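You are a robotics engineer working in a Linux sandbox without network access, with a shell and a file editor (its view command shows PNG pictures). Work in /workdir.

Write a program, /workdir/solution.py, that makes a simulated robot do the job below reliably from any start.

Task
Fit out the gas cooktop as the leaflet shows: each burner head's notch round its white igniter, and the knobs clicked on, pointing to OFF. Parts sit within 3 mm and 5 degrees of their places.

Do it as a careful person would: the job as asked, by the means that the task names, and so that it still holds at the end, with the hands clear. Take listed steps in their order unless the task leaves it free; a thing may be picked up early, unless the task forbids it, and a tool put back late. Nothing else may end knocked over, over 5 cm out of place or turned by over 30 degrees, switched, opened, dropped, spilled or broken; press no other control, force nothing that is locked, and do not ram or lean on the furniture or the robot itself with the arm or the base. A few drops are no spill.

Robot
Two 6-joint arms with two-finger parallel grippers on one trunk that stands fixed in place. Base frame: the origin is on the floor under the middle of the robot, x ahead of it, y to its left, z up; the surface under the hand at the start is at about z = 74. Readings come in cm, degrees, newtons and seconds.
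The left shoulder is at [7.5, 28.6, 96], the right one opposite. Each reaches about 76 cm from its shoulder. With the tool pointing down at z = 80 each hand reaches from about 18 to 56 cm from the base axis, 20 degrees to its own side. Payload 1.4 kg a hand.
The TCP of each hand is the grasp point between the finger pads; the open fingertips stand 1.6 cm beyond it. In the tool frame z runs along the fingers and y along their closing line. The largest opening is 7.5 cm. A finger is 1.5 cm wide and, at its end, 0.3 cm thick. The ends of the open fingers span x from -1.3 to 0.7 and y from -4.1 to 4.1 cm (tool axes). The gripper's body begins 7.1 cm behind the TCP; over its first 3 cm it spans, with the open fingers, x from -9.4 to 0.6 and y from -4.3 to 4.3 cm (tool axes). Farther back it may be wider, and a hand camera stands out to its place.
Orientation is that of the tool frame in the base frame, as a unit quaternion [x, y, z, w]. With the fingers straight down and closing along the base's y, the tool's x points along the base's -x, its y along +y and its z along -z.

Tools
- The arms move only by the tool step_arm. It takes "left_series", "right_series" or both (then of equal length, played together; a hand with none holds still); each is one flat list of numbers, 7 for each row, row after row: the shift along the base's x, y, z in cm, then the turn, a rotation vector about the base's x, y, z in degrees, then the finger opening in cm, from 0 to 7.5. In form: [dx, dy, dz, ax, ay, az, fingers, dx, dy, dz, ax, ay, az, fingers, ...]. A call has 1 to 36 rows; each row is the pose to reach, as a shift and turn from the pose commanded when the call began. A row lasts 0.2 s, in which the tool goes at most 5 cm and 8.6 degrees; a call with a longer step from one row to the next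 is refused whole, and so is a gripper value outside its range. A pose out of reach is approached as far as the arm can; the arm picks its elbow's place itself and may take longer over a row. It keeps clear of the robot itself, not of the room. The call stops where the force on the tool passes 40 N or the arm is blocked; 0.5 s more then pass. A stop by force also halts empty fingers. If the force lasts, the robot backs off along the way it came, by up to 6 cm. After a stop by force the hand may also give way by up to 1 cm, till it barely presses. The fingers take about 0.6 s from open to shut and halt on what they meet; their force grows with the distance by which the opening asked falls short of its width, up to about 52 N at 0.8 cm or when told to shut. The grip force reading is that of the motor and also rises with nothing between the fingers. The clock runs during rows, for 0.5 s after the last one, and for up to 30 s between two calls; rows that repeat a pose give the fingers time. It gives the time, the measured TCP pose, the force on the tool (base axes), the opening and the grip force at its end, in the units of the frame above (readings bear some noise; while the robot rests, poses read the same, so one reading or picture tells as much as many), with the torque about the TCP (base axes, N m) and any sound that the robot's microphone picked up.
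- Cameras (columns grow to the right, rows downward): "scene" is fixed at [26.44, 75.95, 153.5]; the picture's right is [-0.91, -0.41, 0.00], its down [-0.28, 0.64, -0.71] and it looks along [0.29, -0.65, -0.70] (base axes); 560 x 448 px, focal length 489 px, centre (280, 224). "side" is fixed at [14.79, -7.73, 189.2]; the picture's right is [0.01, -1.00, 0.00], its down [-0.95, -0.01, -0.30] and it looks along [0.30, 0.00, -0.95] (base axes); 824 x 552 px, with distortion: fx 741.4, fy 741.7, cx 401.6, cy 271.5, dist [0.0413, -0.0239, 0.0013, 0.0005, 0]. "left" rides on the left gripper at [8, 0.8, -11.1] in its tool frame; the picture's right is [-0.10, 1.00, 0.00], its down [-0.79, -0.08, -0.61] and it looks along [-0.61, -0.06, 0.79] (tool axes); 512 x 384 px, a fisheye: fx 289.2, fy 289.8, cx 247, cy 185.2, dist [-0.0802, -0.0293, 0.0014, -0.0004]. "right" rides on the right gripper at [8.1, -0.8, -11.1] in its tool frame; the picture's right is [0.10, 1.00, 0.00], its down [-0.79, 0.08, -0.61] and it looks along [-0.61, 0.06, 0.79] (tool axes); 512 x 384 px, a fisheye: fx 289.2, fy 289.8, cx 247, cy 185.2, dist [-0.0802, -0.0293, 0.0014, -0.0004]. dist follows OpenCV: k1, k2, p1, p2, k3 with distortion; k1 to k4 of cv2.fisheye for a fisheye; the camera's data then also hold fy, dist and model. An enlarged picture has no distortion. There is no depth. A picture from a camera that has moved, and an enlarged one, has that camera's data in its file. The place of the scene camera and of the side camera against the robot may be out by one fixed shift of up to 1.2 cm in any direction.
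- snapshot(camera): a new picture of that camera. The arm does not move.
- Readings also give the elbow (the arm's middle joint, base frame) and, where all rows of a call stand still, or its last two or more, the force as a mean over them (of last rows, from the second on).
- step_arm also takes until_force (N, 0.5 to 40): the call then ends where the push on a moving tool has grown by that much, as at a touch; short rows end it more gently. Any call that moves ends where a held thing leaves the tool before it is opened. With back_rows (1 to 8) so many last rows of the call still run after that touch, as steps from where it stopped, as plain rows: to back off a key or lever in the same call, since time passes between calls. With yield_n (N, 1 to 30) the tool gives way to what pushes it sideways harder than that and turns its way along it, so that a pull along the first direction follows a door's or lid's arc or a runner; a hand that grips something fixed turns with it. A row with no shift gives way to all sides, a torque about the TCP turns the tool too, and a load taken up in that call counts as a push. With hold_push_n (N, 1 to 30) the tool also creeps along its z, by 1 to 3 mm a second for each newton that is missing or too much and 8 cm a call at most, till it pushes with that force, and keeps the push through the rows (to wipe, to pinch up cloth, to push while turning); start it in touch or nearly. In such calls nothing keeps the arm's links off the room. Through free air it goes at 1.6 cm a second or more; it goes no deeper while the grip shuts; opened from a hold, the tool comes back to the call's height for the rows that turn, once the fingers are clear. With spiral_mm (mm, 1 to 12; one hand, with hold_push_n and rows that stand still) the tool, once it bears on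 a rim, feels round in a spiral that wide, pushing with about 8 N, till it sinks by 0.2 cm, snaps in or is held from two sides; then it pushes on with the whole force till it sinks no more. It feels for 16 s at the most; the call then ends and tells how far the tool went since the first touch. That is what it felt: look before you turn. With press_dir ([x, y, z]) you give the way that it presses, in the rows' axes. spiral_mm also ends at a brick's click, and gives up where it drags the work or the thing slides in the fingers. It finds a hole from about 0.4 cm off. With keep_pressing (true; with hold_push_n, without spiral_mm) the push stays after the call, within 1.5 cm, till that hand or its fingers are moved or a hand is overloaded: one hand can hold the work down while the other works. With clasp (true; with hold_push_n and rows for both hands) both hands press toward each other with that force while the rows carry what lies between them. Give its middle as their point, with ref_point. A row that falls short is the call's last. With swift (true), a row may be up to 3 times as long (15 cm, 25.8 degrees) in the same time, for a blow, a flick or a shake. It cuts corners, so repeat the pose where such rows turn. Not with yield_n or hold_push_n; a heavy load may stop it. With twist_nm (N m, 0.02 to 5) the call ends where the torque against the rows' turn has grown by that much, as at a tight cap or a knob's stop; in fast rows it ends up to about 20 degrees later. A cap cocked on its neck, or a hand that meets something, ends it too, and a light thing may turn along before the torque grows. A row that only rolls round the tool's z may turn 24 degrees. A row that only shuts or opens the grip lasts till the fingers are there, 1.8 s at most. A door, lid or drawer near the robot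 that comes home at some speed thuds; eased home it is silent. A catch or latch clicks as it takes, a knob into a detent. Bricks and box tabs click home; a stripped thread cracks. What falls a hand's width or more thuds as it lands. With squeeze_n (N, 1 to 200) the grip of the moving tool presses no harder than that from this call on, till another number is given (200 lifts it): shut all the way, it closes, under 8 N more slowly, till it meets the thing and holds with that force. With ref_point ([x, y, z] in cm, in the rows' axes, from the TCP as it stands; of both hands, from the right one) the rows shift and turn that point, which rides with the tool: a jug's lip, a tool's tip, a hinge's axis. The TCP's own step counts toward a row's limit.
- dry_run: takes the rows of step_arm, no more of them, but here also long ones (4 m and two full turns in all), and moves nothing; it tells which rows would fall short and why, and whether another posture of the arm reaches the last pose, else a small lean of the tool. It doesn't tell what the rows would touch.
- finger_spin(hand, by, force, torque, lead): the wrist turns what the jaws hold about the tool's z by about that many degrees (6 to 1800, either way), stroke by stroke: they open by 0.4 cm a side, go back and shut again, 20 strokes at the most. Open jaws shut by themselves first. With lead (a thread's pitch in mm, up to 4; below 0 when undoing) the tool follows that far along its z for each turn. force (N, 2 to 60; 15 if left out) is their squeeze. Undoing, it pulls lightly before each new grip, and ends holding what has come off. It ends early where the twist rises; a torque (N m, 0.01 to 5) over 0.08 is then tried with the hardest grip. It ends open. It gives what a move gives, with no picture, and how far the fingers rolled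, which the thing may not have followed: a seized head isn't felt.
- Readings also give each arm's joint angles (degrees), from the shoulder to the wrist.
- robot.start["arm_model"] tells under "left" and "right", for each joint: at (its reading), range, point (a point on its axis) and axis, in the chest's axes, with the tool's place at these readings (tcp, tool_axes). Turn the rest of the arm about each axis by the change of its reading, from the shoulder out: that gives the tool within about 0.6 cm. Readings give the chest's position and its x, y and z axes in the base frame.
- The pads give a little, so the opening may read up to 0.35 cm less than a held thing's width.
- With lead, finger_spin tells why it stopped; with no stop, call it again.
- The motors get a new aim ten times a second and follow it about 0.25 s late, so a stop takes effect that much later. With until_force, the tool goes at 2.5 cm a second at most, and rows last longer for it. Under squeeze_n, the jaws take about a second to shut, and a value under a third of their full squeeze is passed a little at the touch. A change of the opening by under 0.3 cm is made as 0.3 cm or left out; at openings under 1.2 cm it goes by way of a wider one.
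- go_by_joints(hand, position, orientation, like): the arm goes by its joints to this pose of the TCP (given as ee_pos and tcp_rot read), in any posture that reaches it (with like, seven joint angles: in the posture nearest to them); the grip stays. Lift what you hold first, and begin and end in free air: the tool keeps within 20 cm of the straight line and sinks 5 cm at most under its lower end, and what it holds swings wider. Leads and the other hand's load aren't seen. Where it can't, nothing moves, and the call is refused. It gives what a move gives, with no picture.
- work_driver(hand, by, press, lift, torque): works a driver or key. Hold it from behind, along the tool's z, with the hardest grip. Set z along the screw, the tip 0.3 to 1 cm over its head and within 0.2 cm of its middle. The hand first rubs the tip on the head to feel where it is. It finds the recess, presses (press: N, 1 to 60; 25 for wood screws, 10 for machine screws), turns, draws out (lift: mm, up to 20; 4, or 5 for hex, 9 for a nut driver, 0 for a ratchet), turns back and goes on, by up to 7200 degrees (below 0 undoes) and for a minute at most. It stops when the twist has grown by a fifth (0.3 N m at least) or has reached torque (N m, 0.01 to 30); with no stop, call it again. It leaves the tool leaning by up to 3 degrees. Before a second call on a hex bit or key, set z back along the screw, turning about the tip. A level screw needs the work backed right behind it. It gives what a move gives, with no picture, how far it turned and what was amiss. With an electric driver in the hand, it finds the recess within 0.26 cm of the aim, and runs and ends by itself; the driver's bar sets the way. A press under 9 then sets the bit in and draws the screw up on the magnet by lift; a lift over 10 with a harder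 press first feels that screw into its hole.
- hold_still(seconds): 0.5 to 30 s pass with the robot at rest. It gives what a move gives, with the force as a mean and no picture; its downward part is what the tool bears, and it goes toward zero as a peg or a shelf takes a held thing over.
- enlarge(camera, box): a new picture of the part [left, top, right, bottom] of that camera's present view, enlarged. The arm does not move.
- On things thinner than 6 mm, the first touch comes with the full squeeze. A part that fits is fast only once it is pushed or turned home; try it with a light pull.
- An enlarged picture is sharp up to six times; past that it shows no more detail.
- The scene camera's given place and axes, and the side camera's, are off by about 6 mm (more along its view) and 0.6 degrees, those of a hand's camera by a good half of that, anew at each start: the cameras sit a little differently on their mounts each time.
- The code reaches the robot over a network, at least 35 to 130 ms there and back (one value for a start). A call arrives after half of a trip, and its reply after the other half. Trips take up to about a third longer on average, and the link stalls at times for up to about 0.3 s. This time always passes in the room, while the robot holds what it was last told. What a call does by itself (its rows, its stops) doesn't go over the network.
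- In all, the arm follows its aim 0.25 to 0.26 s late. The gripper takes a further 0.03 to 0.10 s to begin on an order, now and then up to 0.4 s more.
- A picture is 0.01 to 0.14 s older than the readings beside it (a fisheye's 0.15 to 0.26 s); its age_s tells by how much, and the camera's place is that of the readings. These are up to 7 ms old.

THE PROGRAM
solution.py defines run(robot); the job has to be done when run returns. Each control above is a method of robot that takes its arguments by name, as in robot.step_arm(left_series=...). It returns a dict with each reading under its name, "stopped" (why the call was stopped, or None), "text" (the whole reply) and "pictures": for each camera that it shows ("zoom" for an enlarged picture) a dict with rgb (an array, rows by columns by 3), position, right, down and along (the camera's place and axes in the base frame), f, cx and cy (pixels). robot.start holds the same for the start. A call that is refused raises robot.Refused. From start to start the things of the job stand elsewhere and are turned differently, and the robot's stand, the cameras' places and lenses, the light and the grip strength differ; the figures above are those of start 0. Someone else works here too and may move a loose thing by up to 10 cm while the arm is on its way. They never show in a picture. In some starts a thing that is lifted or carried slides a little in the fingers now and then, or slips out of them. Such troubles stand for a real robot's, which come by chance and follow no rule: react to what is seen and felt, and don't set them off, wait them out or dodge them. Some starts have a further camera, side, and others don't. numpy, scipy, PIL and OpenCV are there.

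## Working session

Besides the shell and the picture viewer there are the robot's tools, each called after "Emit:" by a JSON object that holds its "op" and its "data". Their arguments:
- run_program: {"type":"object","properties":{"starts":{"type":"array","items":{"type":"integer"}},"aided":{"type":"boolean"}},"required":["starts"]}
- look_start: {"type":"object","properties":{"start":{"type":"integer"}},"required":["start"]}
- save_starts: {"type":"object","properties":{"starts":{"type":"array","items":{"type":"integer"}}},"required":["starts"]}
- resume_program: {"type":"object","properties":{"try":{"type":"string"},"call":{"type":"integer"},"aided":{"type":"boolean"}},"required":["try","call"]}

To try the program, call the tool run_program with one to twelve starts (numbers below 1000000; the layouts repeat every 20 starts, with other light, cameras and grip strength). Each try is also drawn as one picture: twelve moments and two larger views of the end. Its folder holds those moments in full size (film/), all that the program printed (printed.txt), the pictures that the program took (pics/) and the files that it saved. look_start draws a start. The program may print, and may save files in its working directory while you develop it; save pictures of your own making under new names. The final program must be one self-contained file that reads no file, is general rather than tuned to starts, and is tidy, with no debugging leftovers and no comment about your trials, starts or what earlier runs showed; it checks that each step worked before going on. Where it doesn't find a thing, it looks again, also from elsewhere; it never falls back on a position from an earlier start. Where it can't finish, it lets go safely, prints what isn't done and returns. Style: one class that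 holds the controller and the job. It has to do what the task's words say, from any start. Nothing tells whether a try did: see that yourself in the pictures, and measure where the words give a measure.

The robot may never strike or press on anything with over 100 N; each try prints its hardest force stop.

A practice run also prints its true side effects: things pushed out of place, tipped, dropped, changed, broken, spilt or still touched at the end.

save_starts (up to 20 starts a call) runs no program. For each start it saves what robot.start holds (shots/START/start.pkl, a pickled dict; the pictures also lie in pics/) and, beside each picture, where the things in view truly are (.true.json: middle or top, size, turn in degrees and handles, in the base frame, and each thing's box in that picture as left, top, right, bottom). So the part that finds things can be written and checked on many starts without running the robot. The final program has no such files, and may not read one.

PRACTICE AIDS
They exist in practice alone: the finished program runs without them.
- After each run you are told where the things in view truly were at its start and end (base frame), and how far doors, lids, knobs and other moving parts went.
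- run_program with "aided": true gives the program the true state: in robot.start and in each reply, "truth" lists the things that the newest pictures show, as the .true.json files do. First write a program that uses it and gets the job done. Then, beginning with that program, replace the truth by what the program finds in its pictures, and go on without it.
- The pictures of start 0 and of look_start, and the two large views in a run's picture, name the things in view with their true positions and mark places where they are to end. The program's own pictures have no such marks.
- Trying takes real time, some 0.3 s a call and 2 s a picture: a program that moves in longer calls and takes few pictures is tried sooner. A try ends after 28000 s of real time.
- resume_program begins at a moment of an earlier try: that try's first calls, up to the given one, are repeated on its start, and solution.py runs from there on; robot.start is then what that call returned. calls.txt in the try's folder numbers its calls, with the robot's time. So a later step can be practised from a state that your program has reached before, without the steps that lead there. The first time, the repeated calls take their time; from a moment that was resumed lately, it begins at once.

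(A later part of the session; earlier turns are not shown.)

Emit:
{"op": "run_program", "data": {"starts": [6000,6001,6002,6003,6004,6005,6006,6007,6008,6009]}}

```text
start 6000: the program ran to its end; ended at 868 s after 574 calls; force stops 0; side effects: none; picture: runs/039_start6000/film.png
truly, at the start (base frame, cm): large burner head middle [45.7, 24.8, 75.2], turned 43.0 degrees; large flame ring middle [52.1, -43.1, 74.7], turned -129.0 degrees; large burner cap middle [41.5, -35.1, 74.7], turned 114.0 degrees; burner grate middle [78.0, 32.6, 76.9], turned 19.0 degrees; small burner head middle [41.3, 0.5, 75.2], turned 128.0 degrees; small flame ring middle [40.3, -15.1, 74.7], turned 81.0 degrees; small burner cap middle [52.4, -28.5, 74.7], turned 87.0 degrees; burner grate middle [76.7, -40.6, 76.9], turned 22.0 degrees; control knob middle [59.7, 31.7, 75.2], turned -60.0 degrees; control knob middle [43.2, 41.5, 75.2], turned -172.0 degrees
truly, at the end (base frame, cm): large burner head middle [62.5, 7.9, 78.9], turned -90.0 degrees; large flame ring middle [62.6, 8.0, 80.3], turned -119.0 degrees; large burner cap middle [62.5, 8.0, 81.1], turned -156.0 degrees; burner grate middle [62.6, 8.0, 80.5], turned 0.0 degrees; small burner head middle [62.5, -12.0, 78.9], turned -90.0 degrees; small flame ring middle [62.5, -12.0, 80.3], turned 136.0 degrees; small burner cap middle [62.4, -12.0, 81.1], turned 77.0 degrees; burner grate middle [62.5, -12.1, 80.5], turned 0.0 degrees; control knob middle [50.2, 2.5, 78.9], turned -90.0 degrees; control knob middle [50.2, -6.5, 78.9], turned -90.0 degrees
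Trouble: the right arm was stopped: stopped in row 4 (right hand): the held thing left the tool; the commanded pose is now the measured one
Trouble: the right arm was stopped: stopped in row 4 (right hand): the held thing left the tool; the commanded pose is now the measured one
Trouble: the left arm was stopped: stopped in row 16 (left hand): the held thing left the tool; the commanded pose is now the measured one

start 6001: the program ran to its end; ended at 1020 s after 649 calls; force stops 0; side effects: none; picture: runs/039_start6001/film.png
truly, at the start (base frame, cm): large burner head middle [57.0, 24.6, 75.2], turned 143.0 degrees; large flame ring middle [45.3, -26.8, 74.7], turned -179.0 degrees; large burner cap middle [55.9, -32.2, 74.7], turned 29.0 degrees; burner grate middle [80.2, 31.7, 76.9], turned -170.0 degrees; small burner head middle [47.2, 38.5, 75.2], turned 143.0 degrees; small flame ring middle [61.5, -48.2, 74.7], turned -6.0 degrees; small burner cap middle [39.0, -0.7, 74.7], turned 149.0 degrees; burner grate middle [78.5, -42.2, 76.9], turned -99.0 degrees; control knob middle [55.5, 37.0, 75.2], turned 124.0 degrees; control knob middle [66.3, 37.9, 75.2], turned 176.0 degrees
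truly, at the end (base frame, cm): large burner head middle [62.5, 8.0, 78.9], turned -90.0 degrees; large flame ring middle [62.5, 8.0, 80.3], turned -170.0 degrees; large burner cap middle [62.5, 8.0, 81.1], turned 38.0 degrees; burner grate middle [62.6, 7.9, 80.5], turned -180.0 degrees; small burner head middle [62.6, -12.0, 78.9], turned -90.0 degrees; small flame ring middle [62.5, -12.0, 80.3], turned 34.0 degrees; small burner cap middle [62.5, -12.0, 81.1], turned 89.0 degrees; burner grate middle [62.4, -12.0, 80.5], turned -90.0 degrees; control knob middle [50.2, 2.5, 78.9], turned -90.0 degrees; control knob middle [50.2, -6.5, 78.9], turned -90.0 degrees
Trouble: the left arm was stopped: stopped in row 5 (left hand): the held thing left the tool; the commanded pose is now the measured one
Trouble: the right arm was stopped: stopped in row 8 (right hand): the held thing left the tool; the commanded pose is now the measured one
Trouble: the control knob is turned otherwise than it seemed

start 6002: the program ran to its end; ended at 629 s after 445 calls; force stops 0; side effects: none; picture: runs/039_start6002/film.png
truly, at the start (base frame, cm): large burner head middle [35.1, 22.7, 75.2], turned 69.0 degrees; large flame ring middle [34.1, 5.8, 74.7], turned -45.0 degrees; large burner cap middle [30.6, -35.0, 74.7], turned 9.0 degrees; burner grate middle [65.0, 34.7, 76.9], turned 96.0 degrees; small burner head middle [32.0, 41.1, 75.2], turned 80.0 degrees; small flame ring middle [63.1, -28.6, 74.7], turned 81.0 degrees; small burner cap middle [30.4, -15.7, 74.7], turned -138.0 degrees; burner grate middle [77.9, -31.9, 76.9], turned -6.0 degrees; control knob middle [68.9, 18.7, 75.2], turned -155.0 degrees; control knob middle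 [34.8, 30.6, 75.2], turned -88.0 degrees
truly, at the end (base frame, cm): large burner head middle [57.6, 13.0, 78.9], turned -90.0 degrees; large flame ring middle [57.5, 13.0, 80.3], turned 35.0 degrees; large burner cap middle [57.5, 13.1, 81.1], turned 0.0 degrees; burner grate middle [57.6, 13.0, 80.5], turned 90.0 degrees; small burner head middle [57.6, -7.0, 78.9], turned -91.0 degrees; small flame ring middle [57.5, -7.0, 80.3], turned 100.0 degrees; small burner cap middle [57.5, -6.9, 81.1], turned 143.0 degrees; burner grate middle [57.4, -7.1, 80.5], turned 0.0 degrees; control knob middle [45.2, -1.5, 78.9], turned -90.0 degrees; control knob middle [45.2, 7.5, 78.9], turned -91.0 degrees

start 6003: the program ran to its end; ended at 566 s after 403 calls; force stops 0; side effects: none; picture: runs/039_start6003/film.png
truly, at the start (base frame, cm): large burner head middle [36.6, 14.0, 75.2], turned 34.0 degrees; large flame ring middle [37.7, -27.0, 74.7], turned 99.0 degrees; large burner cap middle [60.4, -14.5, 74.7], turned -36.0 degrees; burner grate middle [65.0, 56.7, 76.9], turned 61.0 degrees; small burner head middle [27.4, 47.8, 75.2], turned 35.0 degrees; small flame ring middle [37.0, -4.6, 74.7], turned -30.0 degrees; small burner cap middle [48.8, -16.8, 74.7], turned 121.0 degrees; burner grate middle [59.9, -31.6, 76.9], turned 86.0 degrees; control knob middle [41.7, 49.6, 75.2], turned 71.0 degrees; control knob middle [28.6, 21.1, 75.2], turned 54.0 degrees
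truly, at the end (base frame, cm): large burner head middle [57.5, 23.0, 78.9], turned -90.0 degrees; large flame ring middle [57.5, 23.0, 80.3], turned 130.0 degrees; large burner cap middle [57.5, 23.0, 81.1], turned -57.0 degrees; burner grate middle [57.6, 23.0, 80.5], turned 0.0 degrees; small burner head middle [57.6, 3.0, 78.9], turned -90.0 degrees; small flame ring middle [57.6, 2.9, 80.3], turned -40.0 degrees; small burner cap middle [57.7, 2.9, 81.1], turned 131.0 degrees; burner grate middle [57.6, 3.0, 80.5], turned 90.0 degrees; control knob middle [45.2, 17.5, 78.9], turned -90.0 degrees; control knob middle [45.2, 8.5, 78.9], turned -90.0 degrees
Trouble: the small burner head is not where it was

start 6004: the program ran to its end; ended at 607 s after 450 calls; force stops 0; side effects: none; picture: runs/039_start6004/film.png
truly, at the start (base frame, cm): large burner head middle [42.8, 28.2, 75.3], turned 162.0 degrees; large flame ring middle [56.8, -37.1, 74.7], turned -85.0 degrees; large burner cap middle [61.2, -46.4, 74.7], turned -100.0 degrees; burner grate middle [74.4, 44.0, 76.9], turned -69.0 degrees; small burner head middle [31.0, 36.1, 75.2], turned 138.0 degrees; small flame ring middle [55.2, -20.4, 74.7], turned 159.0 degrees; small burner cap middle [37.5, -1.7, 74.7], turned 143.0 degrees; burner grate middle [76.6, -28.4, 76.9], turned -84.0 degrees; control knob middle [38.3, 11.6, 75.2], turned 117.0 degrees; control knob middle [49.3, 47.4, 75.2], turned 43.0 degrees
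truly, at the end (base frame, cm): large burner head middle [57.6, 13.0, 78.9], turned -90.0 degrees; large flame ring middle [57.6, 13.0, 80.3], turned -15.0 degrees; large burner cap middle [57.7, 13.0, 81.1], turned -40.0 degrees; burner grate middle [57.6, 13.0, 80.5], turned -90.0 degrees; small burner head middle [57.5, -7.1, 78.9], turned -90.0 degrees; small flame ring middle [57.5, -7.0, 80.3], turned 108.0 degrees; small burner cap middle [57.5, -7.0, 81.1], turned 162.0 degrees; burner grate middle [57.6, -7.1, 80.5], turned -90.0 degrees; control knob middle [45.2, -1.5, 78.9], turned -90.0 degrees; control knob middle [45.2, 7.5, 78.9], turned -90.0 degrees
Trouble: the control knob has shifted too far in the fingers

start 6005: the program ran to its end; ended at 738 s after 521 calls; force stops 0; side effects: none; picture: runs/039_start6005/film.png
truly, at the start (base frame, cm): large burner head middle [53.4, 35.0, 75.3], turned 54.0 degrees; large flame ring middle [52.2, -41.3, 74.7], turned -83.0 degrees; large burner cap middle [43.8, -36.2, 74.7], turned -99.0 degrees; burner grate middle [75.9, 40.6, 76.9], turned 129.0 degrees; small burner head middle [34.0, 19.8, 75.2], turned -18.0 degrees; small flame ring middle [68.4, -23.0, 74.7], turned -173.0 degrees; small burner cap middle [42.4, -11.0, 74.7], turned 30.0 degrees; burner grate middle [76.7, -36.4, 76.9], turned 15.0 degrees; control knob middle [69.4, 26.1, 75.2], turned -93.0 degrees; control knob middle [40.6, 23.5, 75.2], turned -11.0 degrees
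truly, at the end (base frame, cm): large burner head middle [62.6, 13.0, 78.9], turned -90.0 degrees; large flame ring middle [62.6, 13.0, 80.3], turned -53.0 degrees; large burner cap middle [62.6, 13.0, 81.1], turned 41.0 degrees; burner grate middle [62.6, 13.0, 80.5], turned 90.0 degrees; small burner head middle [62.5, -7.0, 78.9], turned -90.0 degrees; small flame ring middle [62.5, -7.0, 80.3], turned -162.0 degrees; small burner cap middle [62.5, -7.0, 81.1], turned 71.0 degrees; burner grate middle [62.6, -7.0, 80.5], turned 0.0 degrees; control knob middle [50.2, -1.5, 78.9], turned -89.0 degrees; control knob middle [50.2, 7.5, 78.9], turned -90.0 degrees

start 6006: the program ran to its end; ended at 669 s after 445 calls; force stops 0; side effects: none; picture: runs/039_start6006/film.png
truly, at the start (base frame, cm): large burner head middle [41.5, 24.9, 75.3], turned 124.0 degrees; large flame ring middle [32.8, -2.3, 74.7], turned -71.0 degrees; large burner cap middle [47.8, -27.0, 74.7], turned 152.0 degrees; burner grate middle [63.4, 39.5, 76.9], turned 13.0 degrees; small burner head middle [29.1, 7.0, 75.2], turned 91.0 degrees; small flame ring middle [28.6, -22.4, 74.7], turned 111.0 degrees; small burner cap middle [48.4, -39.4, 74.7], turned 143.0 degrees; burner grate middle [69.5, -41.8, 76.9], turned -35.0 degrees; control knob middle [67.8, 23.7, 75.2], turned -16.0 degrees; control knob middle [52.3, 26.4, 75.2], turned 170.0 degrees
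truly, at the end (base frame, cm): large burner head middle [57.5, 7.9, 78.9], turned -90.0 degrees; large flame ring middle [57.6, 8.0, 80.3], turned -53.0 degrees; large burner cap middle [57.6, 8.1, 81.1], turned 132.0 degrees; burner grate middle [57.6, 7.9, 80.5], turned 0.0 degrees; small burner head middle [57.5, -12.0, 78.9], turned -90.0 degrees; small flame ring middle [57.5, -12.0, 80.3], turned 42.0 degrees; small burner cap middle [57.5, -12.1, 81.1], turned 154.0 degrees; burner grate middle [57.6, -11.9, 80.5], turned 0.0 degrees; control knob middle [45.2, -6.5, 78.9], turned -91.0 degrees; control knob middle [45.2, 2.5, 78.9], turned -90.0 degrees
Trouble: the left arm was stopped: stopped in row 4 (left hand): the held thing left the tool; the commanded pose is now the measured one
Trouble: the small burner cap is not where it was
Trouble: the left arm was stopped: stopped in row 4 (left hand): the held thing left the tool; the commanded pose is now the measured one

start 6007: the program ran to its end; ended at 496 s after 356 calls; force stops 0; side effects: none; picture: runs/039_start6007/film.png
truly, at the start (base frame, cm): large burner head middle [35.4, -6.1, 75.2], turned 100.0 degrees; large flame ring middle [37.8, -15.7, 74.7], turned -8.0 degrees; large burner cap middle [42.7, -43.0, 74.7], turned -144.0 degrees; burner grate middle [69.6, 34.9, 76.9], turned 74.0 degrees; small burner head middle [28.9, 18.9, 75.2], turned -125.0 degrees; small flame ring middle [34.5, -27.8, 74.7], turned -70.0 degrees; small burner cap middle [51.2, -29.8, 74.7], turned 53.0 degrees; burner grate middle [69.3, -37.3, 76.9], turned 143.0 degrees; control knob middle [51.4, 22.9, 75.2], turned -160.0 degrees; control knob middle [46.3, 38.4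, 75.2], turned 71.0 degrees
truly, at the end (base frame, cm): large burner head middle [57.6, 8.0, 78.9], turned -90.0 degrees; large flame ring middle [57.6, 8.1, 80.3], turned -8.0 degrees; large burner cap middle [57.7, 8.1, 81.1], turned -45.0 degrees; burner grate middle [57.6, 7.9, 80.5], turned 90.0 degrees; small burner head middle [57.6, -12.0, 78.9], turned -91.0 degrees; small flame ring middle [57.6, -12.0, 80.3], turned -120.0 degrees; small burner cap middle [57.6, -12.0, 81.1], turned 43.0 degrees; burner grate middle [57.6, -12.0, 80.5], turned 180.0 degrees; control knob middle [45.2, -6.5, 78.9], turned -90.0 degrees; control knob middle [45.2, 2.5, 78.9], turned -91.0 degrees

start 6008: the program ran to its end; ended at 702 s after 484 calls; force stops 0; side effects: none; picture: runs/039_start6008/film.png
truly, at the start (base frame, cm): large burner head middle [33.4, 32.9, 75.2], turned -82.0 degrees; large flame ring middle [33.0, -29.1, 74.7], turned -88.0 degrees; large burner cap middle [55.3, -48.5, 74.7], turned -117.0 degrees; burner grate middle [76.3, 30.6, 76.9], turned -175.0 degrees; small burner head middle [51.6, 29.7, 75.2], turned -58.0 degrees; small flame ring middle [42.9, -41.6, 74.7], turned -74.0 degrees; small burner cap middle [36.3, -18.9, 74.7], turned 73.0 degrees; burner grate middle [76.7, -48.6, 76.9], turned 10.0 degrees; control knob middle [57.8, 19.2, 75.2], turned -74.0 degrees; control knob middle [60.7, 29.2, 75.2], turned 147.0 degrees
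truly, at the end (base frame, cm): large burner head middle [57.6, 3.0, 78.9], turned -90.0 degrees; large flame ring middle [57.5, 3.0, 80.3], turned 5.0 degrees; large burner cap middle [57.5, 3.0, 81.1], turned -67.0 degrees; burner grate middle [57.6, 3.0, 80.5], turned -180.0 degrees; small burner head middle [57.5, -17.0, 78.9], turned -90.0 degrees; small flame ring middle [57.5, -17.1, 80.3], turned -102.0 degrees; small burner cap middle [57.5, -17.1, 81.1], turned -1.0 degrees; burner grate middle [57.5, -17.0, 80.5], turned 0.0 degrees; control knob middle [45.2, -11.5, 78.9], turned -90.0 degrees; control knob middle [45.2, -2.5, 78.9], turned -90.0 degrees
Trouble: the left arm was stopped: stopped in row 3 (left hand): the held thing left the tool; the commanded pose is now the measured one
Trouble: the right arm was stopped: stopped in row 6 (right hand): the held thing left the tool; the commanded pose is now the measured one
Trouble: the left arm was stopped: stopped in row 4 (left hand): the held thing left the tool; the commanded pose is now the measured one

start 6009: the program ran to its end; ended at 605 s after 412 calls; force stops 0; side effects: none; picture: runs/039_start6009/film.png
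truly, at the start (base frame, cm): large burner head middle [34.7, 0.4, 75.2], turned -126.0 degrees; large flame ring middle [27.9, -11.6, 74.7], turned -60.0 degrees; large burner cap middle [53.1, -38.2, 74.7], turned -111.0 degrees; burner grate middle [70.0, 32.3, 76.9], turned -38.0 degrees; small burner head middle [35.1, 24.2, 75.2], turned -15.0 degrees; small flame ring middle [46.3, -55.4, 74.7], turned -143.0 degrees; small burner cap middle [39.6, -44.1, 74.7], turned -162.0 degrees; burner grate middle [75.0, -49.7, 76.9], turned -155.0 degrees; control knob middle [68.2, -9.7, 75.2], turned -169.0 degrees; control knob middle [32.9, 9.1, 75.2], turned -93.0 degrees
truly, at the end (base frame, cm): large burner head middle [57.6, 3.0, 78.9], turned -90.0 degrees; large flame ring middle [57.5, 3.0, 80.3], turned 0.0 degrees; large burner cap middle [57.5, 3.0, 81.1], turned -62.0 degrees; burner grate middle [57.5, 3.0, 80.5], turned 0.0 degrees; small burner head middle [57.5, -17.0, 78.9], turned -90.0 degrees; small flame ring middle [57.5, -17.0, 80.3], turned -93.0 degrees; small burner cap middle [57.6, -17.0, 81.1], turned -63.0 degrees; burner grate middle [57.5, -16.9, 80.5], turned -180.0 degrees; control knob middle [45.2, -11.5, 78.9], turned -90.0 degrees; control knob middle [45.2, -2.5, 78.9], turned -90.0 degrees
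Trouble: the control knob is not where it was
```

```bash
cd /workdir && md5sum solution.py tmp/final_candidate_2.py runs/039_start6000/solution.py; ls runs | tail -14; for r in runs/039_*; do echo "$r $(grep -c 'left the tool' $r/printed.txt) slips, $(grep -c 'Not done' $r/printed.txt) not done"; done; ls runs/039_start6000 runs/039_start6000/film; python3 - <<'E'
import cv2,glob,numpy as np
ims=[]
for r in sorted(glob.glob('/workdir/runs/039_*')):
    f=sorted(glob.glob(r+'/film/*'))[-1]
    im=cv2.resize(cv2.imread(f),(500,400))
    cv2.putText(im,r[-4:],(6,24),0,0.8,(0,255,255),2); ims.append(im)
cv2.imwrite('/workdir/tmp/a.png',np.vstack([np.hstack(ims[:5]),np.hstack(ims[5:10])]))
E
```

```text
ca676cfb383a88ba5ef14a2c3521ecc1  solution.py
ca676cfb383a88ba5ef14a2c3521ecc1  tmp/final_candidate_2.py
ca676cfb383a88ba5ef14a2c3521ecc1  runs/039_start6000/solution.py
035_start813
036_start813
037_start813
038_start813
039_start6000
039_start6001
039_start6002
039_start6003
039_start6004
039_start6005
039_start6006
039_start6007
039_start6008
039_start6009
runs/039_start6000 3 slips, 0 not done
runs/039_start6001 2 slips, 0 not done
runs/039_start6002 0 slips, 0 not done
runs/039_start6003 0 slips, 0 not done
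runs/039_start6004 0 slips, 0 not done
runs/039_start6005 0 slips, 0 not done
runs/039_start6006 2 slips, 0 not done
runs/039_start6007 0 slips, 0 not done
runs/039_start6008 3 slips, 0 not done
runs/039_start6009 0 slips, 0 not done
runs/039_start6000:
calls.txt
film
film.png
pics
printed.txt
solution.py

runs/039_start6000/film:
00_0s.png
01_44s.png
02_67s.png
03_108s.png
04_159s.png
05_197s.png
06_280s.png
07_351s.png
08_487s.png
09_671s.png
10_748s.png
11_868s.png
```

View /workdir/tmp/a.png

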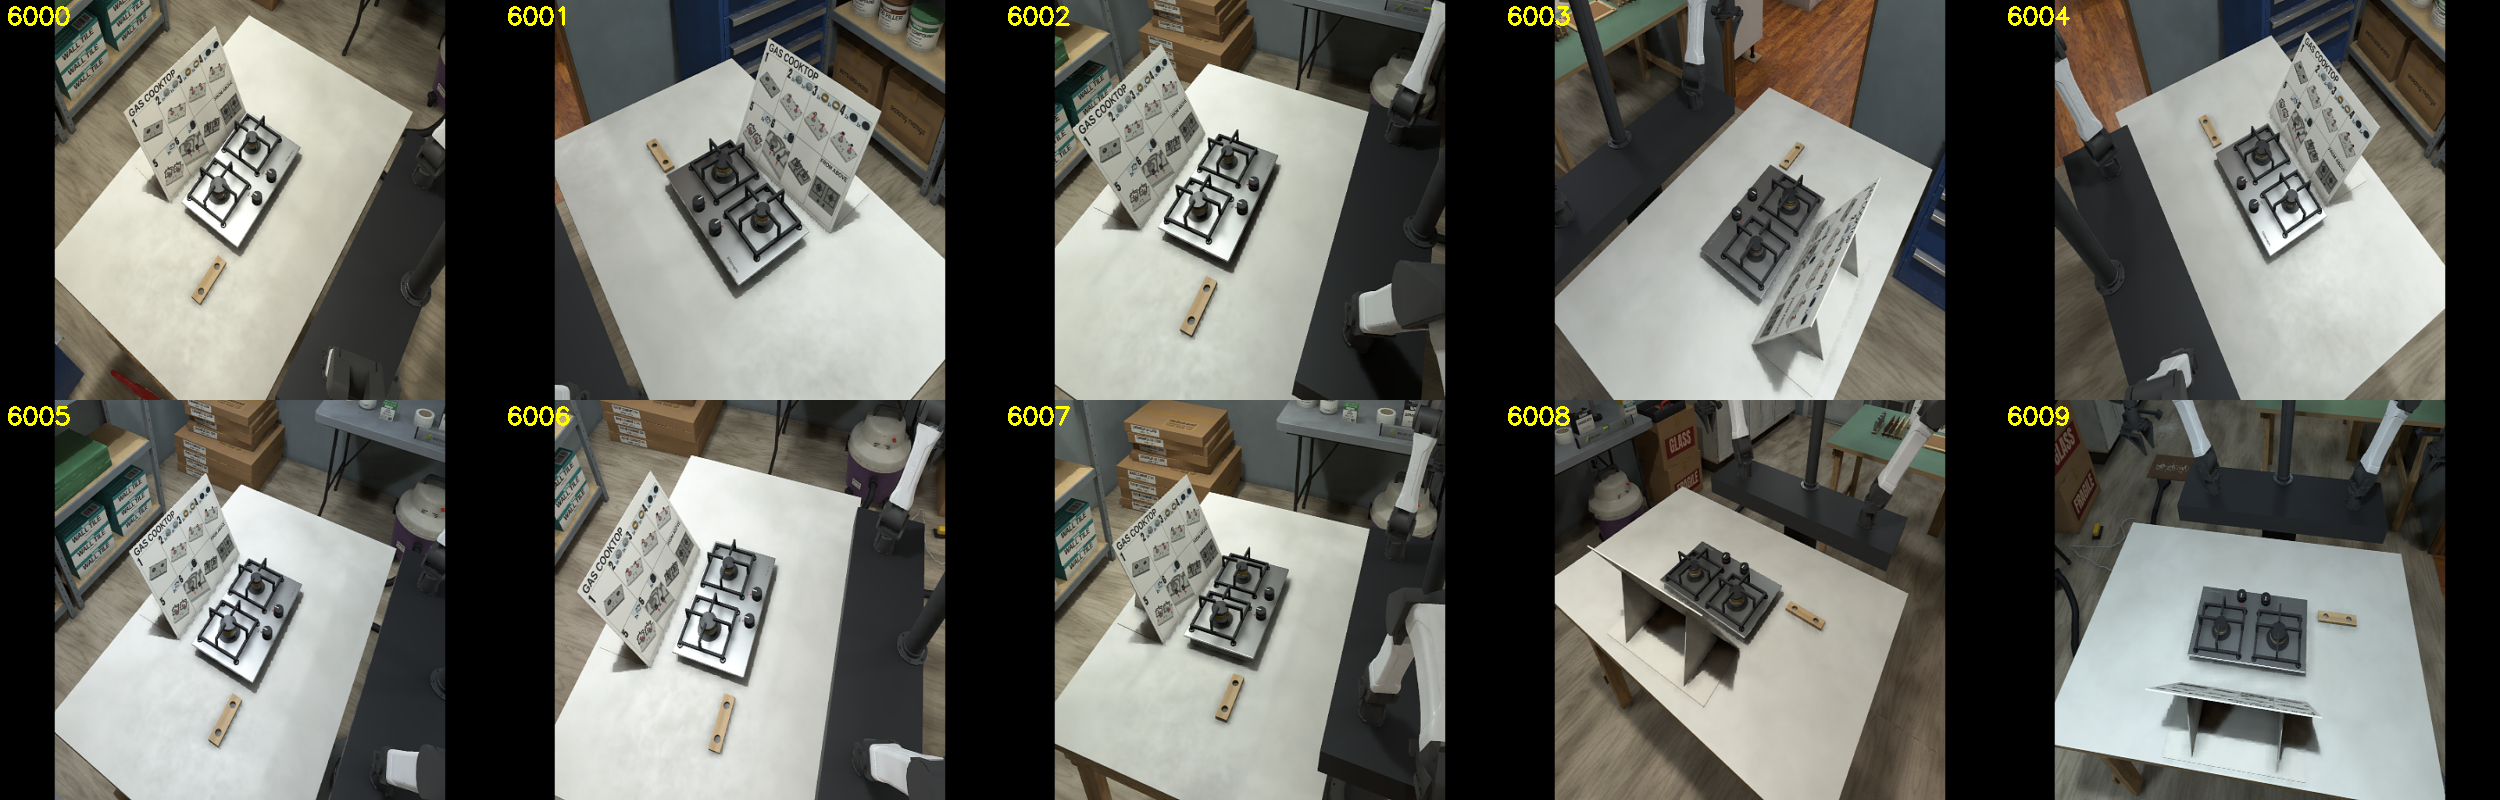

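Emit:
{"op": "run_program", "data": {"starts": [6010,6011,6012,6013,6014,6015,6016,6017,6018,6019]}}

```text
start 6010: the program ran to its end; ended at 697 s after 466 calls; force stops 0; side effects: none; picture: runs/040_start6010/film.png
truly, at the start (base frame, cm): large burner head middle [26.5, 27.6, 75.2], turned 77.0 degrees; large flame ring middle [31.3, -3.1, 74.7], turned -34.0 degrees; large burner cap middle [48.2, -32.8, 74.7], turned -173.0 degrees; burner grate middle [70.0, 37.0, 76.9], turned 169.0 degrees; small burner head middle [48.3, 47.4, 75.2], turned 174.0 degrees; small flame ring middle [42.2, -23.4, 74.7], turned 159.0 degrees; small burner cap middle [42.0, -41.8, 74.7], turned -110.0 degrees; burner grate middle [63.1, -32.5, 76.9], turned -104.0 degrees; control knob middle [39.5, 22.9, 75.2], turned 92.0 degrees; control knob middle [37.5, 30.4, 75.2], turned -91.0 degrees
truly, at the end (base frame, cm): large burner head middle [57.5, 13.0, 78.9], turned -90.0 degrees; large flame ring middle [57.6, 13.1, 80.3], turned 45.0 degrees; large burner cap middle [57.6, 13.1, 81.1], turned -84.0 degrees; burner grate middle [57.7, 13.0, 80.5], turned 180.0 degrees; small burner head middle [57.5, -7.0, 78.9], turned -90.0 degrees; small flame ring middle [57.5, -7.0, 80.3], turned 109.0 degrees; small burner cap middle [57.6, -7.0, 81.1], turned -11.0 degrees; burner grate middle [57.5, -6.9, 80.5], turned -90.0 degrees; control knob middle [45.2, -1.5, 78.9], turned -89.0 degrees; control knob middle [45.2, 7.5, 78.9], turned -90.0 degrees

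start 6011: the program ran to its end; ended at 591 s after 411 calls; force stops 0; side effects: none; picture: runs/040_start6011/film.png
truly, at the start (base frame, cm): large burner head middle [36.0, 10.0, 75.2], turned -132.0 degrees; large flame ring middle [31.5, -24.9, 74.7], turned -172.0 degrees; large burner cap middle [45.4, -47.9, 74.7], turned -161.0 degrees; burner grate middle [74.4, 33.7, 76.9], turned -51.0 degrees; small burner head middle [50.5, 24.4, 75.2], turned 149.0 degrees; small flame ring middle [31.5, -13.1, 74.7], turned 18.0 degrees; small burner cap middle [52.5, -26.3, 74.7], turned 177.0 degrees; burner grate middle [75.4, -36.5, 76.9], turned -140.0 degrees; control knob middle [35.7, 23.4, 75.2], turned -140.0 degrees; control knob middle [53.5, 40.5, 75.2], turned 40.0 degrees
truly, at the end (base frame, cm): large burner head middle [57.6, 8.0, 78.9], turned -90.0 degrees; large flame ring middle [57.6, 8.0, 80.3], turned -122.0 degrees; large burner cap middle [57.7, 8.0, 81.1], turned -140.0 degrees; burner grate middle [57.6, 8.0, 80.5], turned -90.0 degrees; small burner head middle [57.6, -12.0, 78.9], turned -90.0 degrees; small flame ring middle [57.6, -12.1, 80.3], turned -62.0 degrees; small burner cap middle [57.6, -12.0, 81.1], turned 127.0 degrees; burner grate middle [57.6, -12.1, 80.5], turned 180.0 degrees; control knob middle [45.2, -6.5, 78.9], turned -90.0 degrees; control knob middle [45.2, 2.5, 78.9], turned -90.0 degrees

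start 6012: the program ran to its end; ended at 691 s after 454 calls; force stops 0; side effects: none; picture: runs/040_start6012/film.png
truly, at the start (base frame, cm): large burner head middle [50.3, 39.3, 75.2], turned 83.0 degrees; large flame ring middle [35.1, -8.9, 74.7], turned 57.0 degrees; large burner cap middle [54.5, -38.6, 74.7], turned -139.0 degrees; burner grate middle [73.2, 38.4, 76.9], turned -95.0 degrees; small burner head middle [42.1, 26.5, 75.3], turned -25.0 degrees; small flame ring middle [41.6, -37.6, 74.7], turned -126.0 degrees; small burner cap middle [59.2, -24.5, 74.7], turned 65.0 degrees; burner grate middle [74.2, -34.7, 76.9], turned 96.0 degrees; control knob middle [32.1, -0.7, 75.2], turned 131.0 degrees; control knob middle [59.2, 43.1, 75.2], turned -43.0 degrees
truly, at the end (base frame, cm): large burner head middle [57.6, 13.0, 78.9], turned -90.0 degrees; large flame ring middle [57.6, 13.1, 80.3], turned 117.0 degrees; large burner cap middle [57.6, 13.1, 81.1], turned -59.0 degrees; burner grate middle [57.6, 12.9, 80.5], turned -90.0 degrees; small burner head middle [57.5, -6.9, 78.9], turned -90.0 degrees; small flame ring middle [57.6, -7.0, 80.3], turned -37.0 degrees; small burner cap middle [57.7, -7.0, 81.1], turned 85.0 degrees; burner grate middle [57.5, -6.9, 80.5], turned 90.0 degrees; control knob middle [45.2, -1.5, 78.9], turned -90.0 degrees; control knob middle [45.2, 7.5, 78.9], turned -90.0 degrees
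Trouble: the small burner head is not where it was

start 6013: the program ran to its end; ended at 892 s after 561 calls; force stops 0; side effects: none; picture: runs/040_start6013/film.png
truly, at the start (base frame, cm): large burner head middle [31.9, 12.8, 75.2], turned -3.0 degrees; large flame ring middle [29.3, -4.7, 74.7], turned 159.0 degrees; large burner cap middle [59.9, -20.6, 74.7], turned -176.0 degrees; burner grate middle [67.6, 51.2, 76.9], turned -121.0 degrees; small burner head middle [47.5, 47.5, 75.3], turned -130.0 degrees; small flame ring middle [52.5, -38.2, 74.7], turned -38.0 degrees; small burner cap middle [37.0, 4.0, 74.7], turned -93.0 degrees; burner grate middle [78.8, -28.4, 76.9], turned -161.0 degrees; control knob middle [41.3, 40.6, 75.2], turned 88.0 degrees; control knob middle [28.0, 26.2, 75.2], turned 29.0 degrees
truly, at the end (base frame, cm): large burner head middle [57.5, 18.0, 78.9], turned -90.0 degrees; large flame ring middle [57.6, 17.9, 80.3], turned 133.0 degrees; large burner cap middle [57.5, 17.9, 81.1], turned 165.0 degrees; burner grate middle [57.6, 17.9, 80.5], turned 180.0 degrees; small burner head middle [57.6, -2.0, 78.9], turned -90.0 degrees; small flame ring middle [57.6, -1.9, 80.3], turned -28.0 degrees; small burner cap middle [57.5, -2.0, 81.1], turned -132.0 degrees; burner grate middle [57.6, -2.0, 80.5], turned 180.0 degrees; control knob middle [45.2, 12.5, 78.9], turned -91.0 degrees; control knob middle [45.2, 3.5, 78.9], turned -90.0 degrees
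Trouble: the left arm was stopped: stopped in row 3 (left hand): the held thing left the tool; the commanded pose is now the measured one
Trouble: the left arm was stopped: stopped in row 5 (left hand): the held thing left the tool; the commanded pose is now the measured one
Trouble: the right arm was stopped: stopped in row 4 (right hand): the held thing left the tool; the commanded pose is now the measured one
Trouble: the left arm was stopped: stopped in row 4 (left hand): the held thing left the tool; the commanded pose is now the measured one
Trouble: the control knob is turned otherwise than it seemed

start 6014: the program ran to its end; ended at 621 s after 417 calls; force stops 0; side effects: none; picture: runs/040_start6014/film.png
truly, at the start (base frame, cm): large burner head middle [45.8, 32.5, 75.3], turned -31.0 degrees; large flame ring middle [45.3, -41.6, 74.7], turned -109.0 degrees; large burner cap middle [50.1, -32.3, 74.7], turned 55.0 degrees; burner grate middle [66.7, 32.0, 76.9], turned 46.0 degrees; small burner head middle [36.5, 10.1, 75.2], turned -131.0 degrees; small flame ring middle [54.6, -45.3, 74.7], turned 86.0 degrees; small burner cap middle [42.8, -51.2, 74.7], turned 35.0 degrees; burner grate middle [76.9, -43.1, 76.9], turned -48.0 degrees; control knob middle [55.5, 16.1, 75.2], turned 108.0 degrees; control knob middle [35.1, 19.0, 75.2], turned 124.0 degrees
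truly, at the end (base frame, cm): large burner head middle [57.5, 3.0, 78.9], turned -90.0 degrees; large flame ring middle [57.6, 3.0, 80.3], turned -108.0 degrees; large burner cap middle [57.6, 3.0, 81.1], turned 34.0 degrees; burner grate middle [57.6, 3.0, 80.5], turned 0.0 degrees; small burner head middle [57.6, -17.0, 78.9], turned -90.0 degrees; small flame ring middle [57.6, -16.9, 80.3], turned 116.0 degrees; small burner cap middle [57.6, -16.9, 81.1], turned 125.0 degrees; burner grate middle [57.6, -17.0, 80.5], turned 0.0 degrees; control knob middle [45.2, -11.5, 78.9], turned -91.0 degrees; control knob middle [45.2, -2.5, 78.9], turned -90.0 degrees
Trouble: the control knob is not where it was

start 6015: the program ran to its end; ended at 600 s after 412 calls; force stops 0; side effects: none; picture: runs/040_start6015/film.png
truly, at the start (base frame, cm): large burner head middle [38.7, -6.9, 75.2], turned -162.0 degrees; large flame ring middle [33.4, -33.3, 74.7], turned 47.0 degrees; large burner cap middle [35.9, -16.3, 74.7], turned 115.0 degrees; burner grate middle [77.3, 26.4, 76.9], turned 95.0 degrees; small burner head middle [35.5, 6.1, 75.2], turned -135.0 degrees; small flame ring middle [40.0, -47.6, 74.7], turned 61.0 degrees; small burner cap middle [58.3, -37.6, 74.7], turned 80.0 degrees; burner grate middle [74.8, -45.6, 76.9], turned -53.0 degrees; control knob middle [58.8, 22.5, 75.2], turned -104.0 degrees; control knob middle [46.2, 19.2, 75.2], turned -5.0 degrees
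truly, at the end (base frame, cm): large burner head middle [62.6, 3.0, 78.9], turned -90.0 degrees; large flame ring middle [62.6, 3.0, 80.3], turned 17.0 degrees; large burner cap middle [62.6, 3.0, 81.1], turned 145.0 degrees; burner grate middle [62.5, 3.0, 80.5], turned 90.0 degrees; small burner head middle [62.6, -17.0, 78.9], turned -88.0 degrees; small flame ring middle [62.6, -16.9, 80.3], turned 54.0 degrees; small burner cap middle [62.6, -16.9, 81.1], turned 111.0 degrees; burner grate middle [62.4, -17.1, 80.5], turned 0.0 degrees; control knob middle [50.2, -11.5, 78.9], turned -90.0 degrees; control knob middle [50.2, -2.5, 78.9], turned -91.0 degrees

start 6016: the program ran to its end; ended at 600 s after 404 calls; force stops 0; side effects: none; picture: runs/040_start6016/film.png
truly, at the start (base frame, cm): large burner head middle [32.6, 7.4, 75.2], turned -32.0 degrees; large flame ring middle [53.4, -43.5, 74.7], turned 66.0 degrees; large burner cap middle [34.6, -29.7, 74.7], turned 56.0 degrees; burner grate middle [71.7, 31.1, 76.9], turned 150.0 degrees; small burner head middle [53.4, 21.7, 75.2], turned -33.0 degrees; small flame ring middle [44.7, -39.1, 74.7], turned 158.0 degrees; small burner cap middle [61.4, -53.8, 74.7], turned 174.0 degrees; burner grate middle [73.3, -41.4, 76.9], turned -178.0 degrees; control knob middle [34.9, 18.1, 75.2], turned 14.0 degrees; control knob middle [45.3, 39.3, 75.2], turned -85.0 degrees
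truly, at the end (base frame, cm): large burner head middle [57.5, 3.0, 78.9], turned -90.0 degrees; large flame ring middle [57.5, 3.0, 80.3], turned 147.0 degrees; large burner cap middle [57.6, 2.9, 81.1], turned 14.0 degrees; burner grate middle [57.6, 3.0, 80.5], turned -180.0 degrees; small burner head middle [57.4, -17.0, 78.9], turned -90.0 degrees; small flame ring middle [57.5, -17.0, 80.3], turned -112.0 degrees; small burner cap middle [57.6, -17.0, 81.1], turned -146.0 degrees; burner grate middle [57.6, -16.9, 80.5], turned -180.0 degrees; control knob middle [45.2, -11.5, 78.9], turned -90.0 degrees; control knob middle [45.2, -2.5, 78.9], turned -90.0 degrees

start 6017: the program ran to its end; ended at 600 s after 438 calls; force stops 0; side effects: none; picture: runs/040_start6017/film.png
truly, at the start (base frame, cm): large burner head middle [49.9, 37.0, 75.3], turned -100.0 degrees; large flame ring middle [36.9, 3.1, 74.7], turned -169.0 degrees; large burner cap middle [65.7, -36.9, 74.7], turned -3.0 degrees; burner grate middle [65.5, 41.0, 76.9], turned 16.0 degrees; small burner head middle [46.7, 52.4, 75.2], turned -26.0 degrees; small flame ring middle [53.1, -35.2, 74.7], turned 5.0 degrees; small burner cap middle [32.4, -22.2, 74.7], turned 115.0 degrees; burner grate middle [61.6, -21.9, 76.9], turned -102.0 degrees; control knob middle [31.4, 10.3, 75.2], turned -132.0 degrees; control knob middle [30.9, 32.0, 75.2], turned -171.0 degrees
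truly, at the end (base frame, cm): large burner head middle [57.5, 17.9, 78.9], turned -90.0 degrees; large flame ring middle [57.6, 18.0, 80.3], turned 172.0 degrees; large burner cap middle [57.6, 17.9, 81.1], turned 69.0 degrees; burner grate middle [57.6, 18.0, 80.5], turned 0.0 degrees; small burner head middle [57.6, -2.0, 78.9], turned -90.0 degrees; small flame ring middle [57.5, -2.0, 80.3], turned 75.0 degrees; small burner cap middle [57.6, -1.9, 81.1], turned -164.0 degrees; burner grate middle [57.6, -2.0, 80.5], turned -90.0 degrees; control knob middle [45.2, 3.5, 78.9], turned -90.0 degrees; control knob middle [45.2, 12.5, 78.9], turned -90.0 degrees

start 6018: the program ran to its end; ended at 630 s after 417 calls; force stops 0; side effects: none; picture: runs/040_start6018/film.png
truly, at the start (base frame, cm): large burner head middle [30.6, 25.9, 75.2], turned 165.0 degrees; large flame ring middle [45.3, -20.7, 74.7], turned 75.0 degrees; large burner cap middle [45.2, -39.7, 74.7], turned 39.0 degrees; burner grate middle [68.7, 42.7, 76.9], turned -94.0 degrees; small burner head middle [50.0, 35.2, 75.2], turned 180.0 degrees; small flame ring middle [38.0, -2.9, 74.7], turned 71.0 degrees; small burner cap middle [36.6, -13.6, 74.7], turned 162.0 degrees; burner grate middle [79.2, -30.9, 76.9], turned -179.0 degrees; control knob middle [31.8, 9.0, 75.2], turned -87.0 degrees; control knob middle [40.5, 44.1, 75.2], turned 116.0 degrees
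truly, at the end (base frame, cm): large burner head middle [57.5, 13.0, 78.9], turned -90.0 degrees; large flame ring middle [57.6, 13.0, 80.3], turned 44.0 degrees; large burner cap middle [57.6, 13.1, 81.1], turned 138.0 degrees; burner grate middle [57.6, 13.0, 80.5], turned -90.0 degrees; small burner head middle [57.5, -7.0, 78.9], turned -90.0 degrees; small flame ring middle [57.5, -7.0, 80.3], turned 100.0 degrees; small burner cap middle [57.5, -7.0, 81.1], turned -149.0 degrees; burner grate middle [57.5, -7.0, 80.5], turned 180.0 degrees; control knob middle [45.2, -1.5, 78.9], turned -90.0 degrees; control knob middle [45.2, 7.5, 78.9], turned -90.0 degrees
Trouble: the small burner head is not where it was

start 6019: the program ran to its end; ended at 649 s after 446 calls; force stops 0; side effects: none; picture: runs/040_start6019/film.png
truly, at the start (base frame, cm): large burner head middle [33.8, -4.1, 75.2], turned 73.0 degrees; large flame ring middle [46.2, -41.0, 74.7], turned -136.0 degrees; large burner cap middle [29.9, -28.4, 74.7], turned 23.0 degrees; burner grate middle [66.3, 24.6, 76.9], turned 0.0 degrees; small burner head middle [42.7, 26.4, 75.3], turned -46.0 degrees; small flame ring middle [37.2, -16.3, 74.7], turned 118.0 degrees; small burner cap middle [58.0, -36.2, 74.7], turned 47.0 degrees; burner grate middle [62.8, -52.7, 76.9], turned 20.0 degrees; control knob middle [51.2, 39.5, 75.2], turned 5.0 degrees; control knob middle [30.8, 16.4, 75.2], turned -14.0 degrees
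truly, at the end (base frame, cm): large burner head middle [57.6, 3.0, 78.9], turned -90.0 degrees; large flame ring middle [57.6, 3.0, 80.3], turned -137.0 degrees; large burner cap middle [57.6, 3.0, 81.1], turned 63.0 degrees; burner grate middle [57.5, 3.1, 80.5], turned 0.0 degrees; small burner head middle [57.5, -17.1, 78.9], turned -90.0 degrees; small flame ring middle [57.5, -17.0, 80.3], turned 168.0 degrees; small burner cap middle [57.5, -16.9, 81.1], turned 67.0 degrees; burner grate middle [57.5, -16.9, 80.5], turned 0.0 degrees; control knob middle [45.2, -2.5, 78.9], turned -90.0 degrees; control knob middle [45.2, -11.5, 78.9], turned -89.0 degrees
```

```bash
cd /workdir && md5sum solution.py runs/040_start6019/solution.py && for r in runs/039_* runs/040_*; do echo "${r#runs/} slips=$(grep -c 'left the tool' $r/printed.txt) moved=$(grep -c 'not where it was' $r/printed.txt) shifted=$(grep -c 'shifted too far' $r/printed.txt) turned=$(grep -c 'turned otherwise' $r/printed.txt) notdone=$(grep -c 'Not done' $r/printed.txt)"; done; python3 - <<'E'
import cv2,glob,numpy as np
ims=[]
for r in sorted(glob.glob('/workdir/runs/040_*')):
    f=sorted(glob.glob(r+'/film/*'))[-1]
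    im=cv2.resize(cv2.imread(f),(500,400))
    cv2.putText(im,r[-4:],(6,24),0,0.8,(0,255,255),2); ims.append(im)
cv2.imwrite('/workdir/tmp/a.png',np.vstack([np.hstack(ims[:5]),np.hstack(ims[5:10])]))
E
```

```text
ca676cfb383a88ba5ef14a2c3521ecc1  solution.py
ca676cfb383a88ba5ef14a2c3521ecc1  runs/040_start6019/solution.py
039_start6000 slips=3 moved=0 shifted=0 turned=0 notdone=0
039_start6001 slips=2 moved=0 shifted=0 turned=1 notdone=0
039_start6002 slips=0 moved=0 shifted=0 turned=0 notdone=0
039_start6003 slips=0 moved=1 shifted=0 turned=0 notdone=0
039_start6004 slips=0 moved=0 shifted=1 turned=0 notdone=0
039_start6005 slips=0 moved=0 shifted=0 turned=0 notdone=0
039_start6006 slips=2 moved=1 shifted=0 turned=0 notdone=0
039_start6007 slips=0 moved=0 shifted=0 turned=0 notdone=0
039_start6008 slips=3 moved=0 shifted=0 turned=0 notdone=0
039_start6009 slips=0 moved=1 shifted=0 turned=0 notdone=0
040_start6010 slips=0 moved=0 shifted=0 turned=0 notdone=0
040_start6011 slips=0 moved=0 shifted=0 turned=0 notdone=0
040_start6012 slips=0 moved=1 shifted=0 turned=0 notdone=0
040_start6013 slips=4 moved=0 shifted=0 turned=1 notdone=0
040_start6014 slips=0 moved=1 shifted=0 turned=0 notdone=0
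040_start6015 slips=0 moved=0 shifted=0 turned=0 notdone=0
040_start6016 slips=0 moved=0 shifted=0 turned=0 notdone=0
040_start6017 slips=0 moved=0 shifted=0 turned=0 notdone=0
040_start6018 slips=0 moved=1 shifted=0 turned=0 notdone=0
040_start6019 slips=0 moved=0 shifted=0 turned=0 notdone=0
```

View /workdir/tmp/a.png

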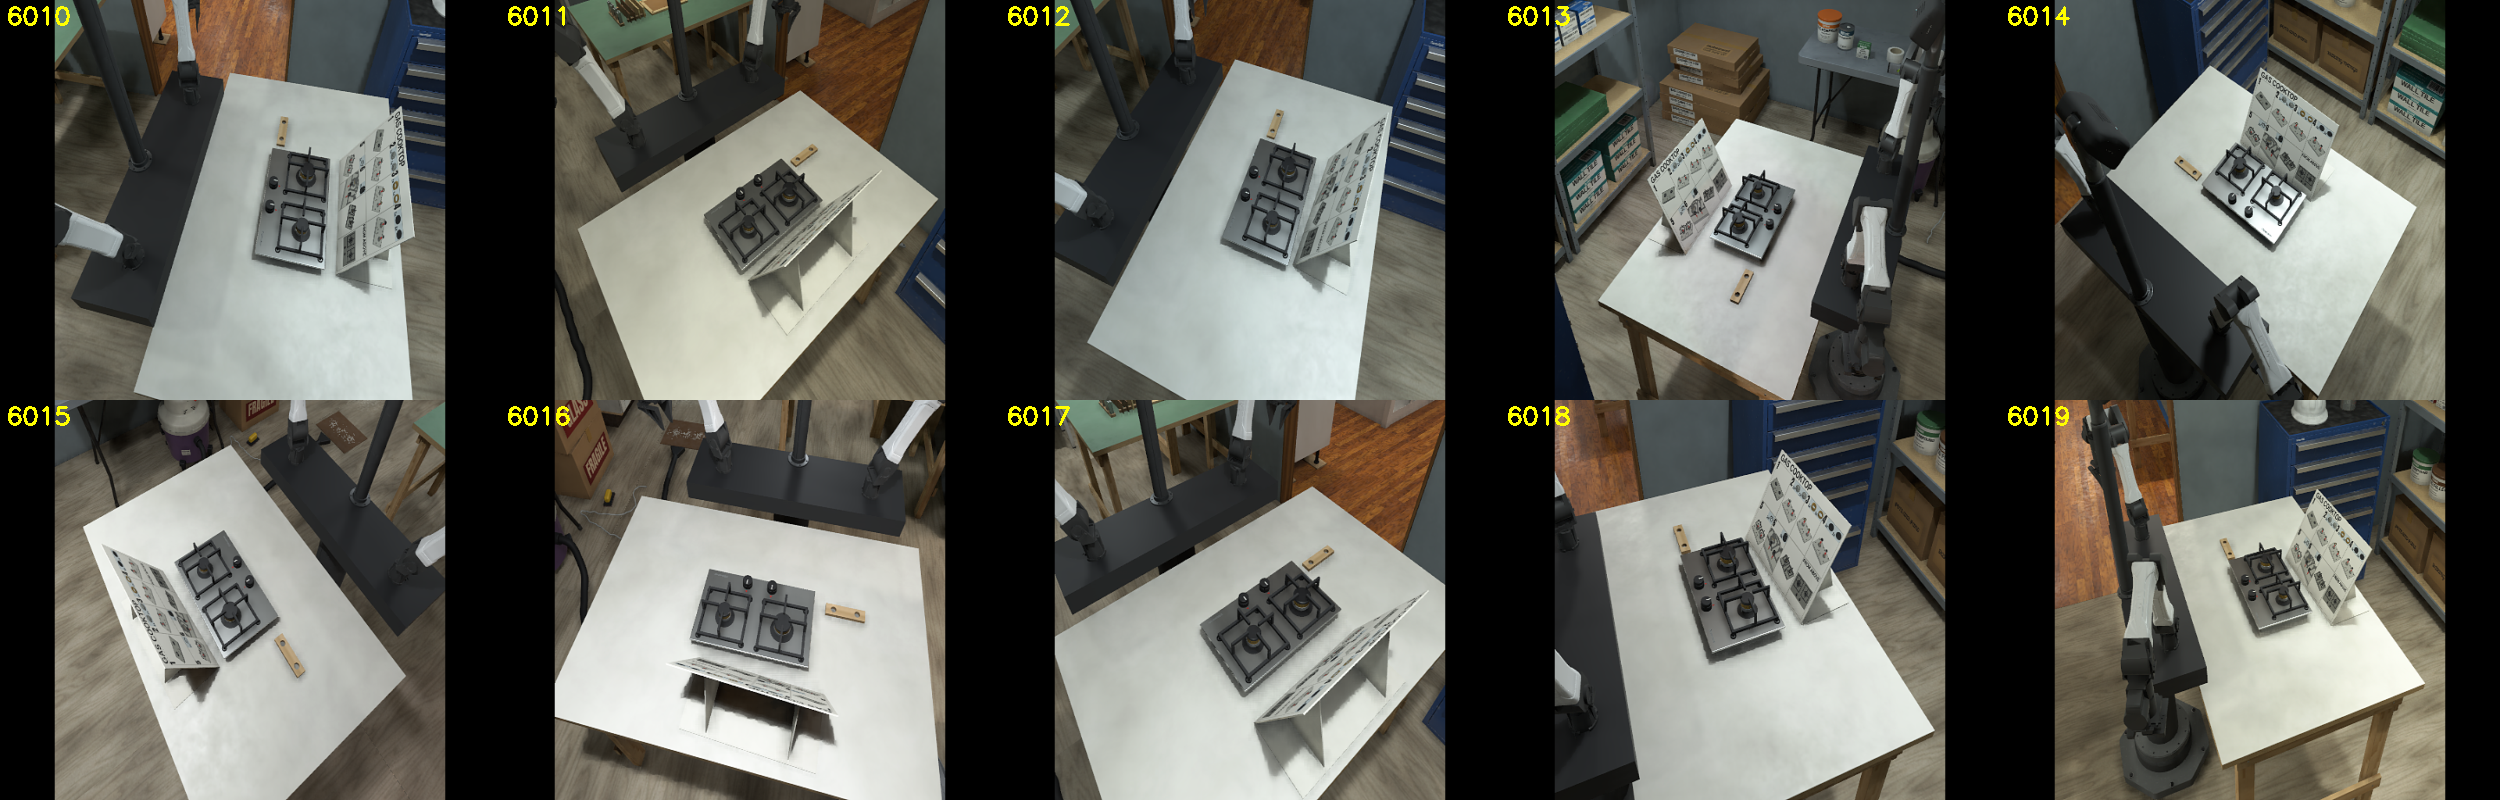

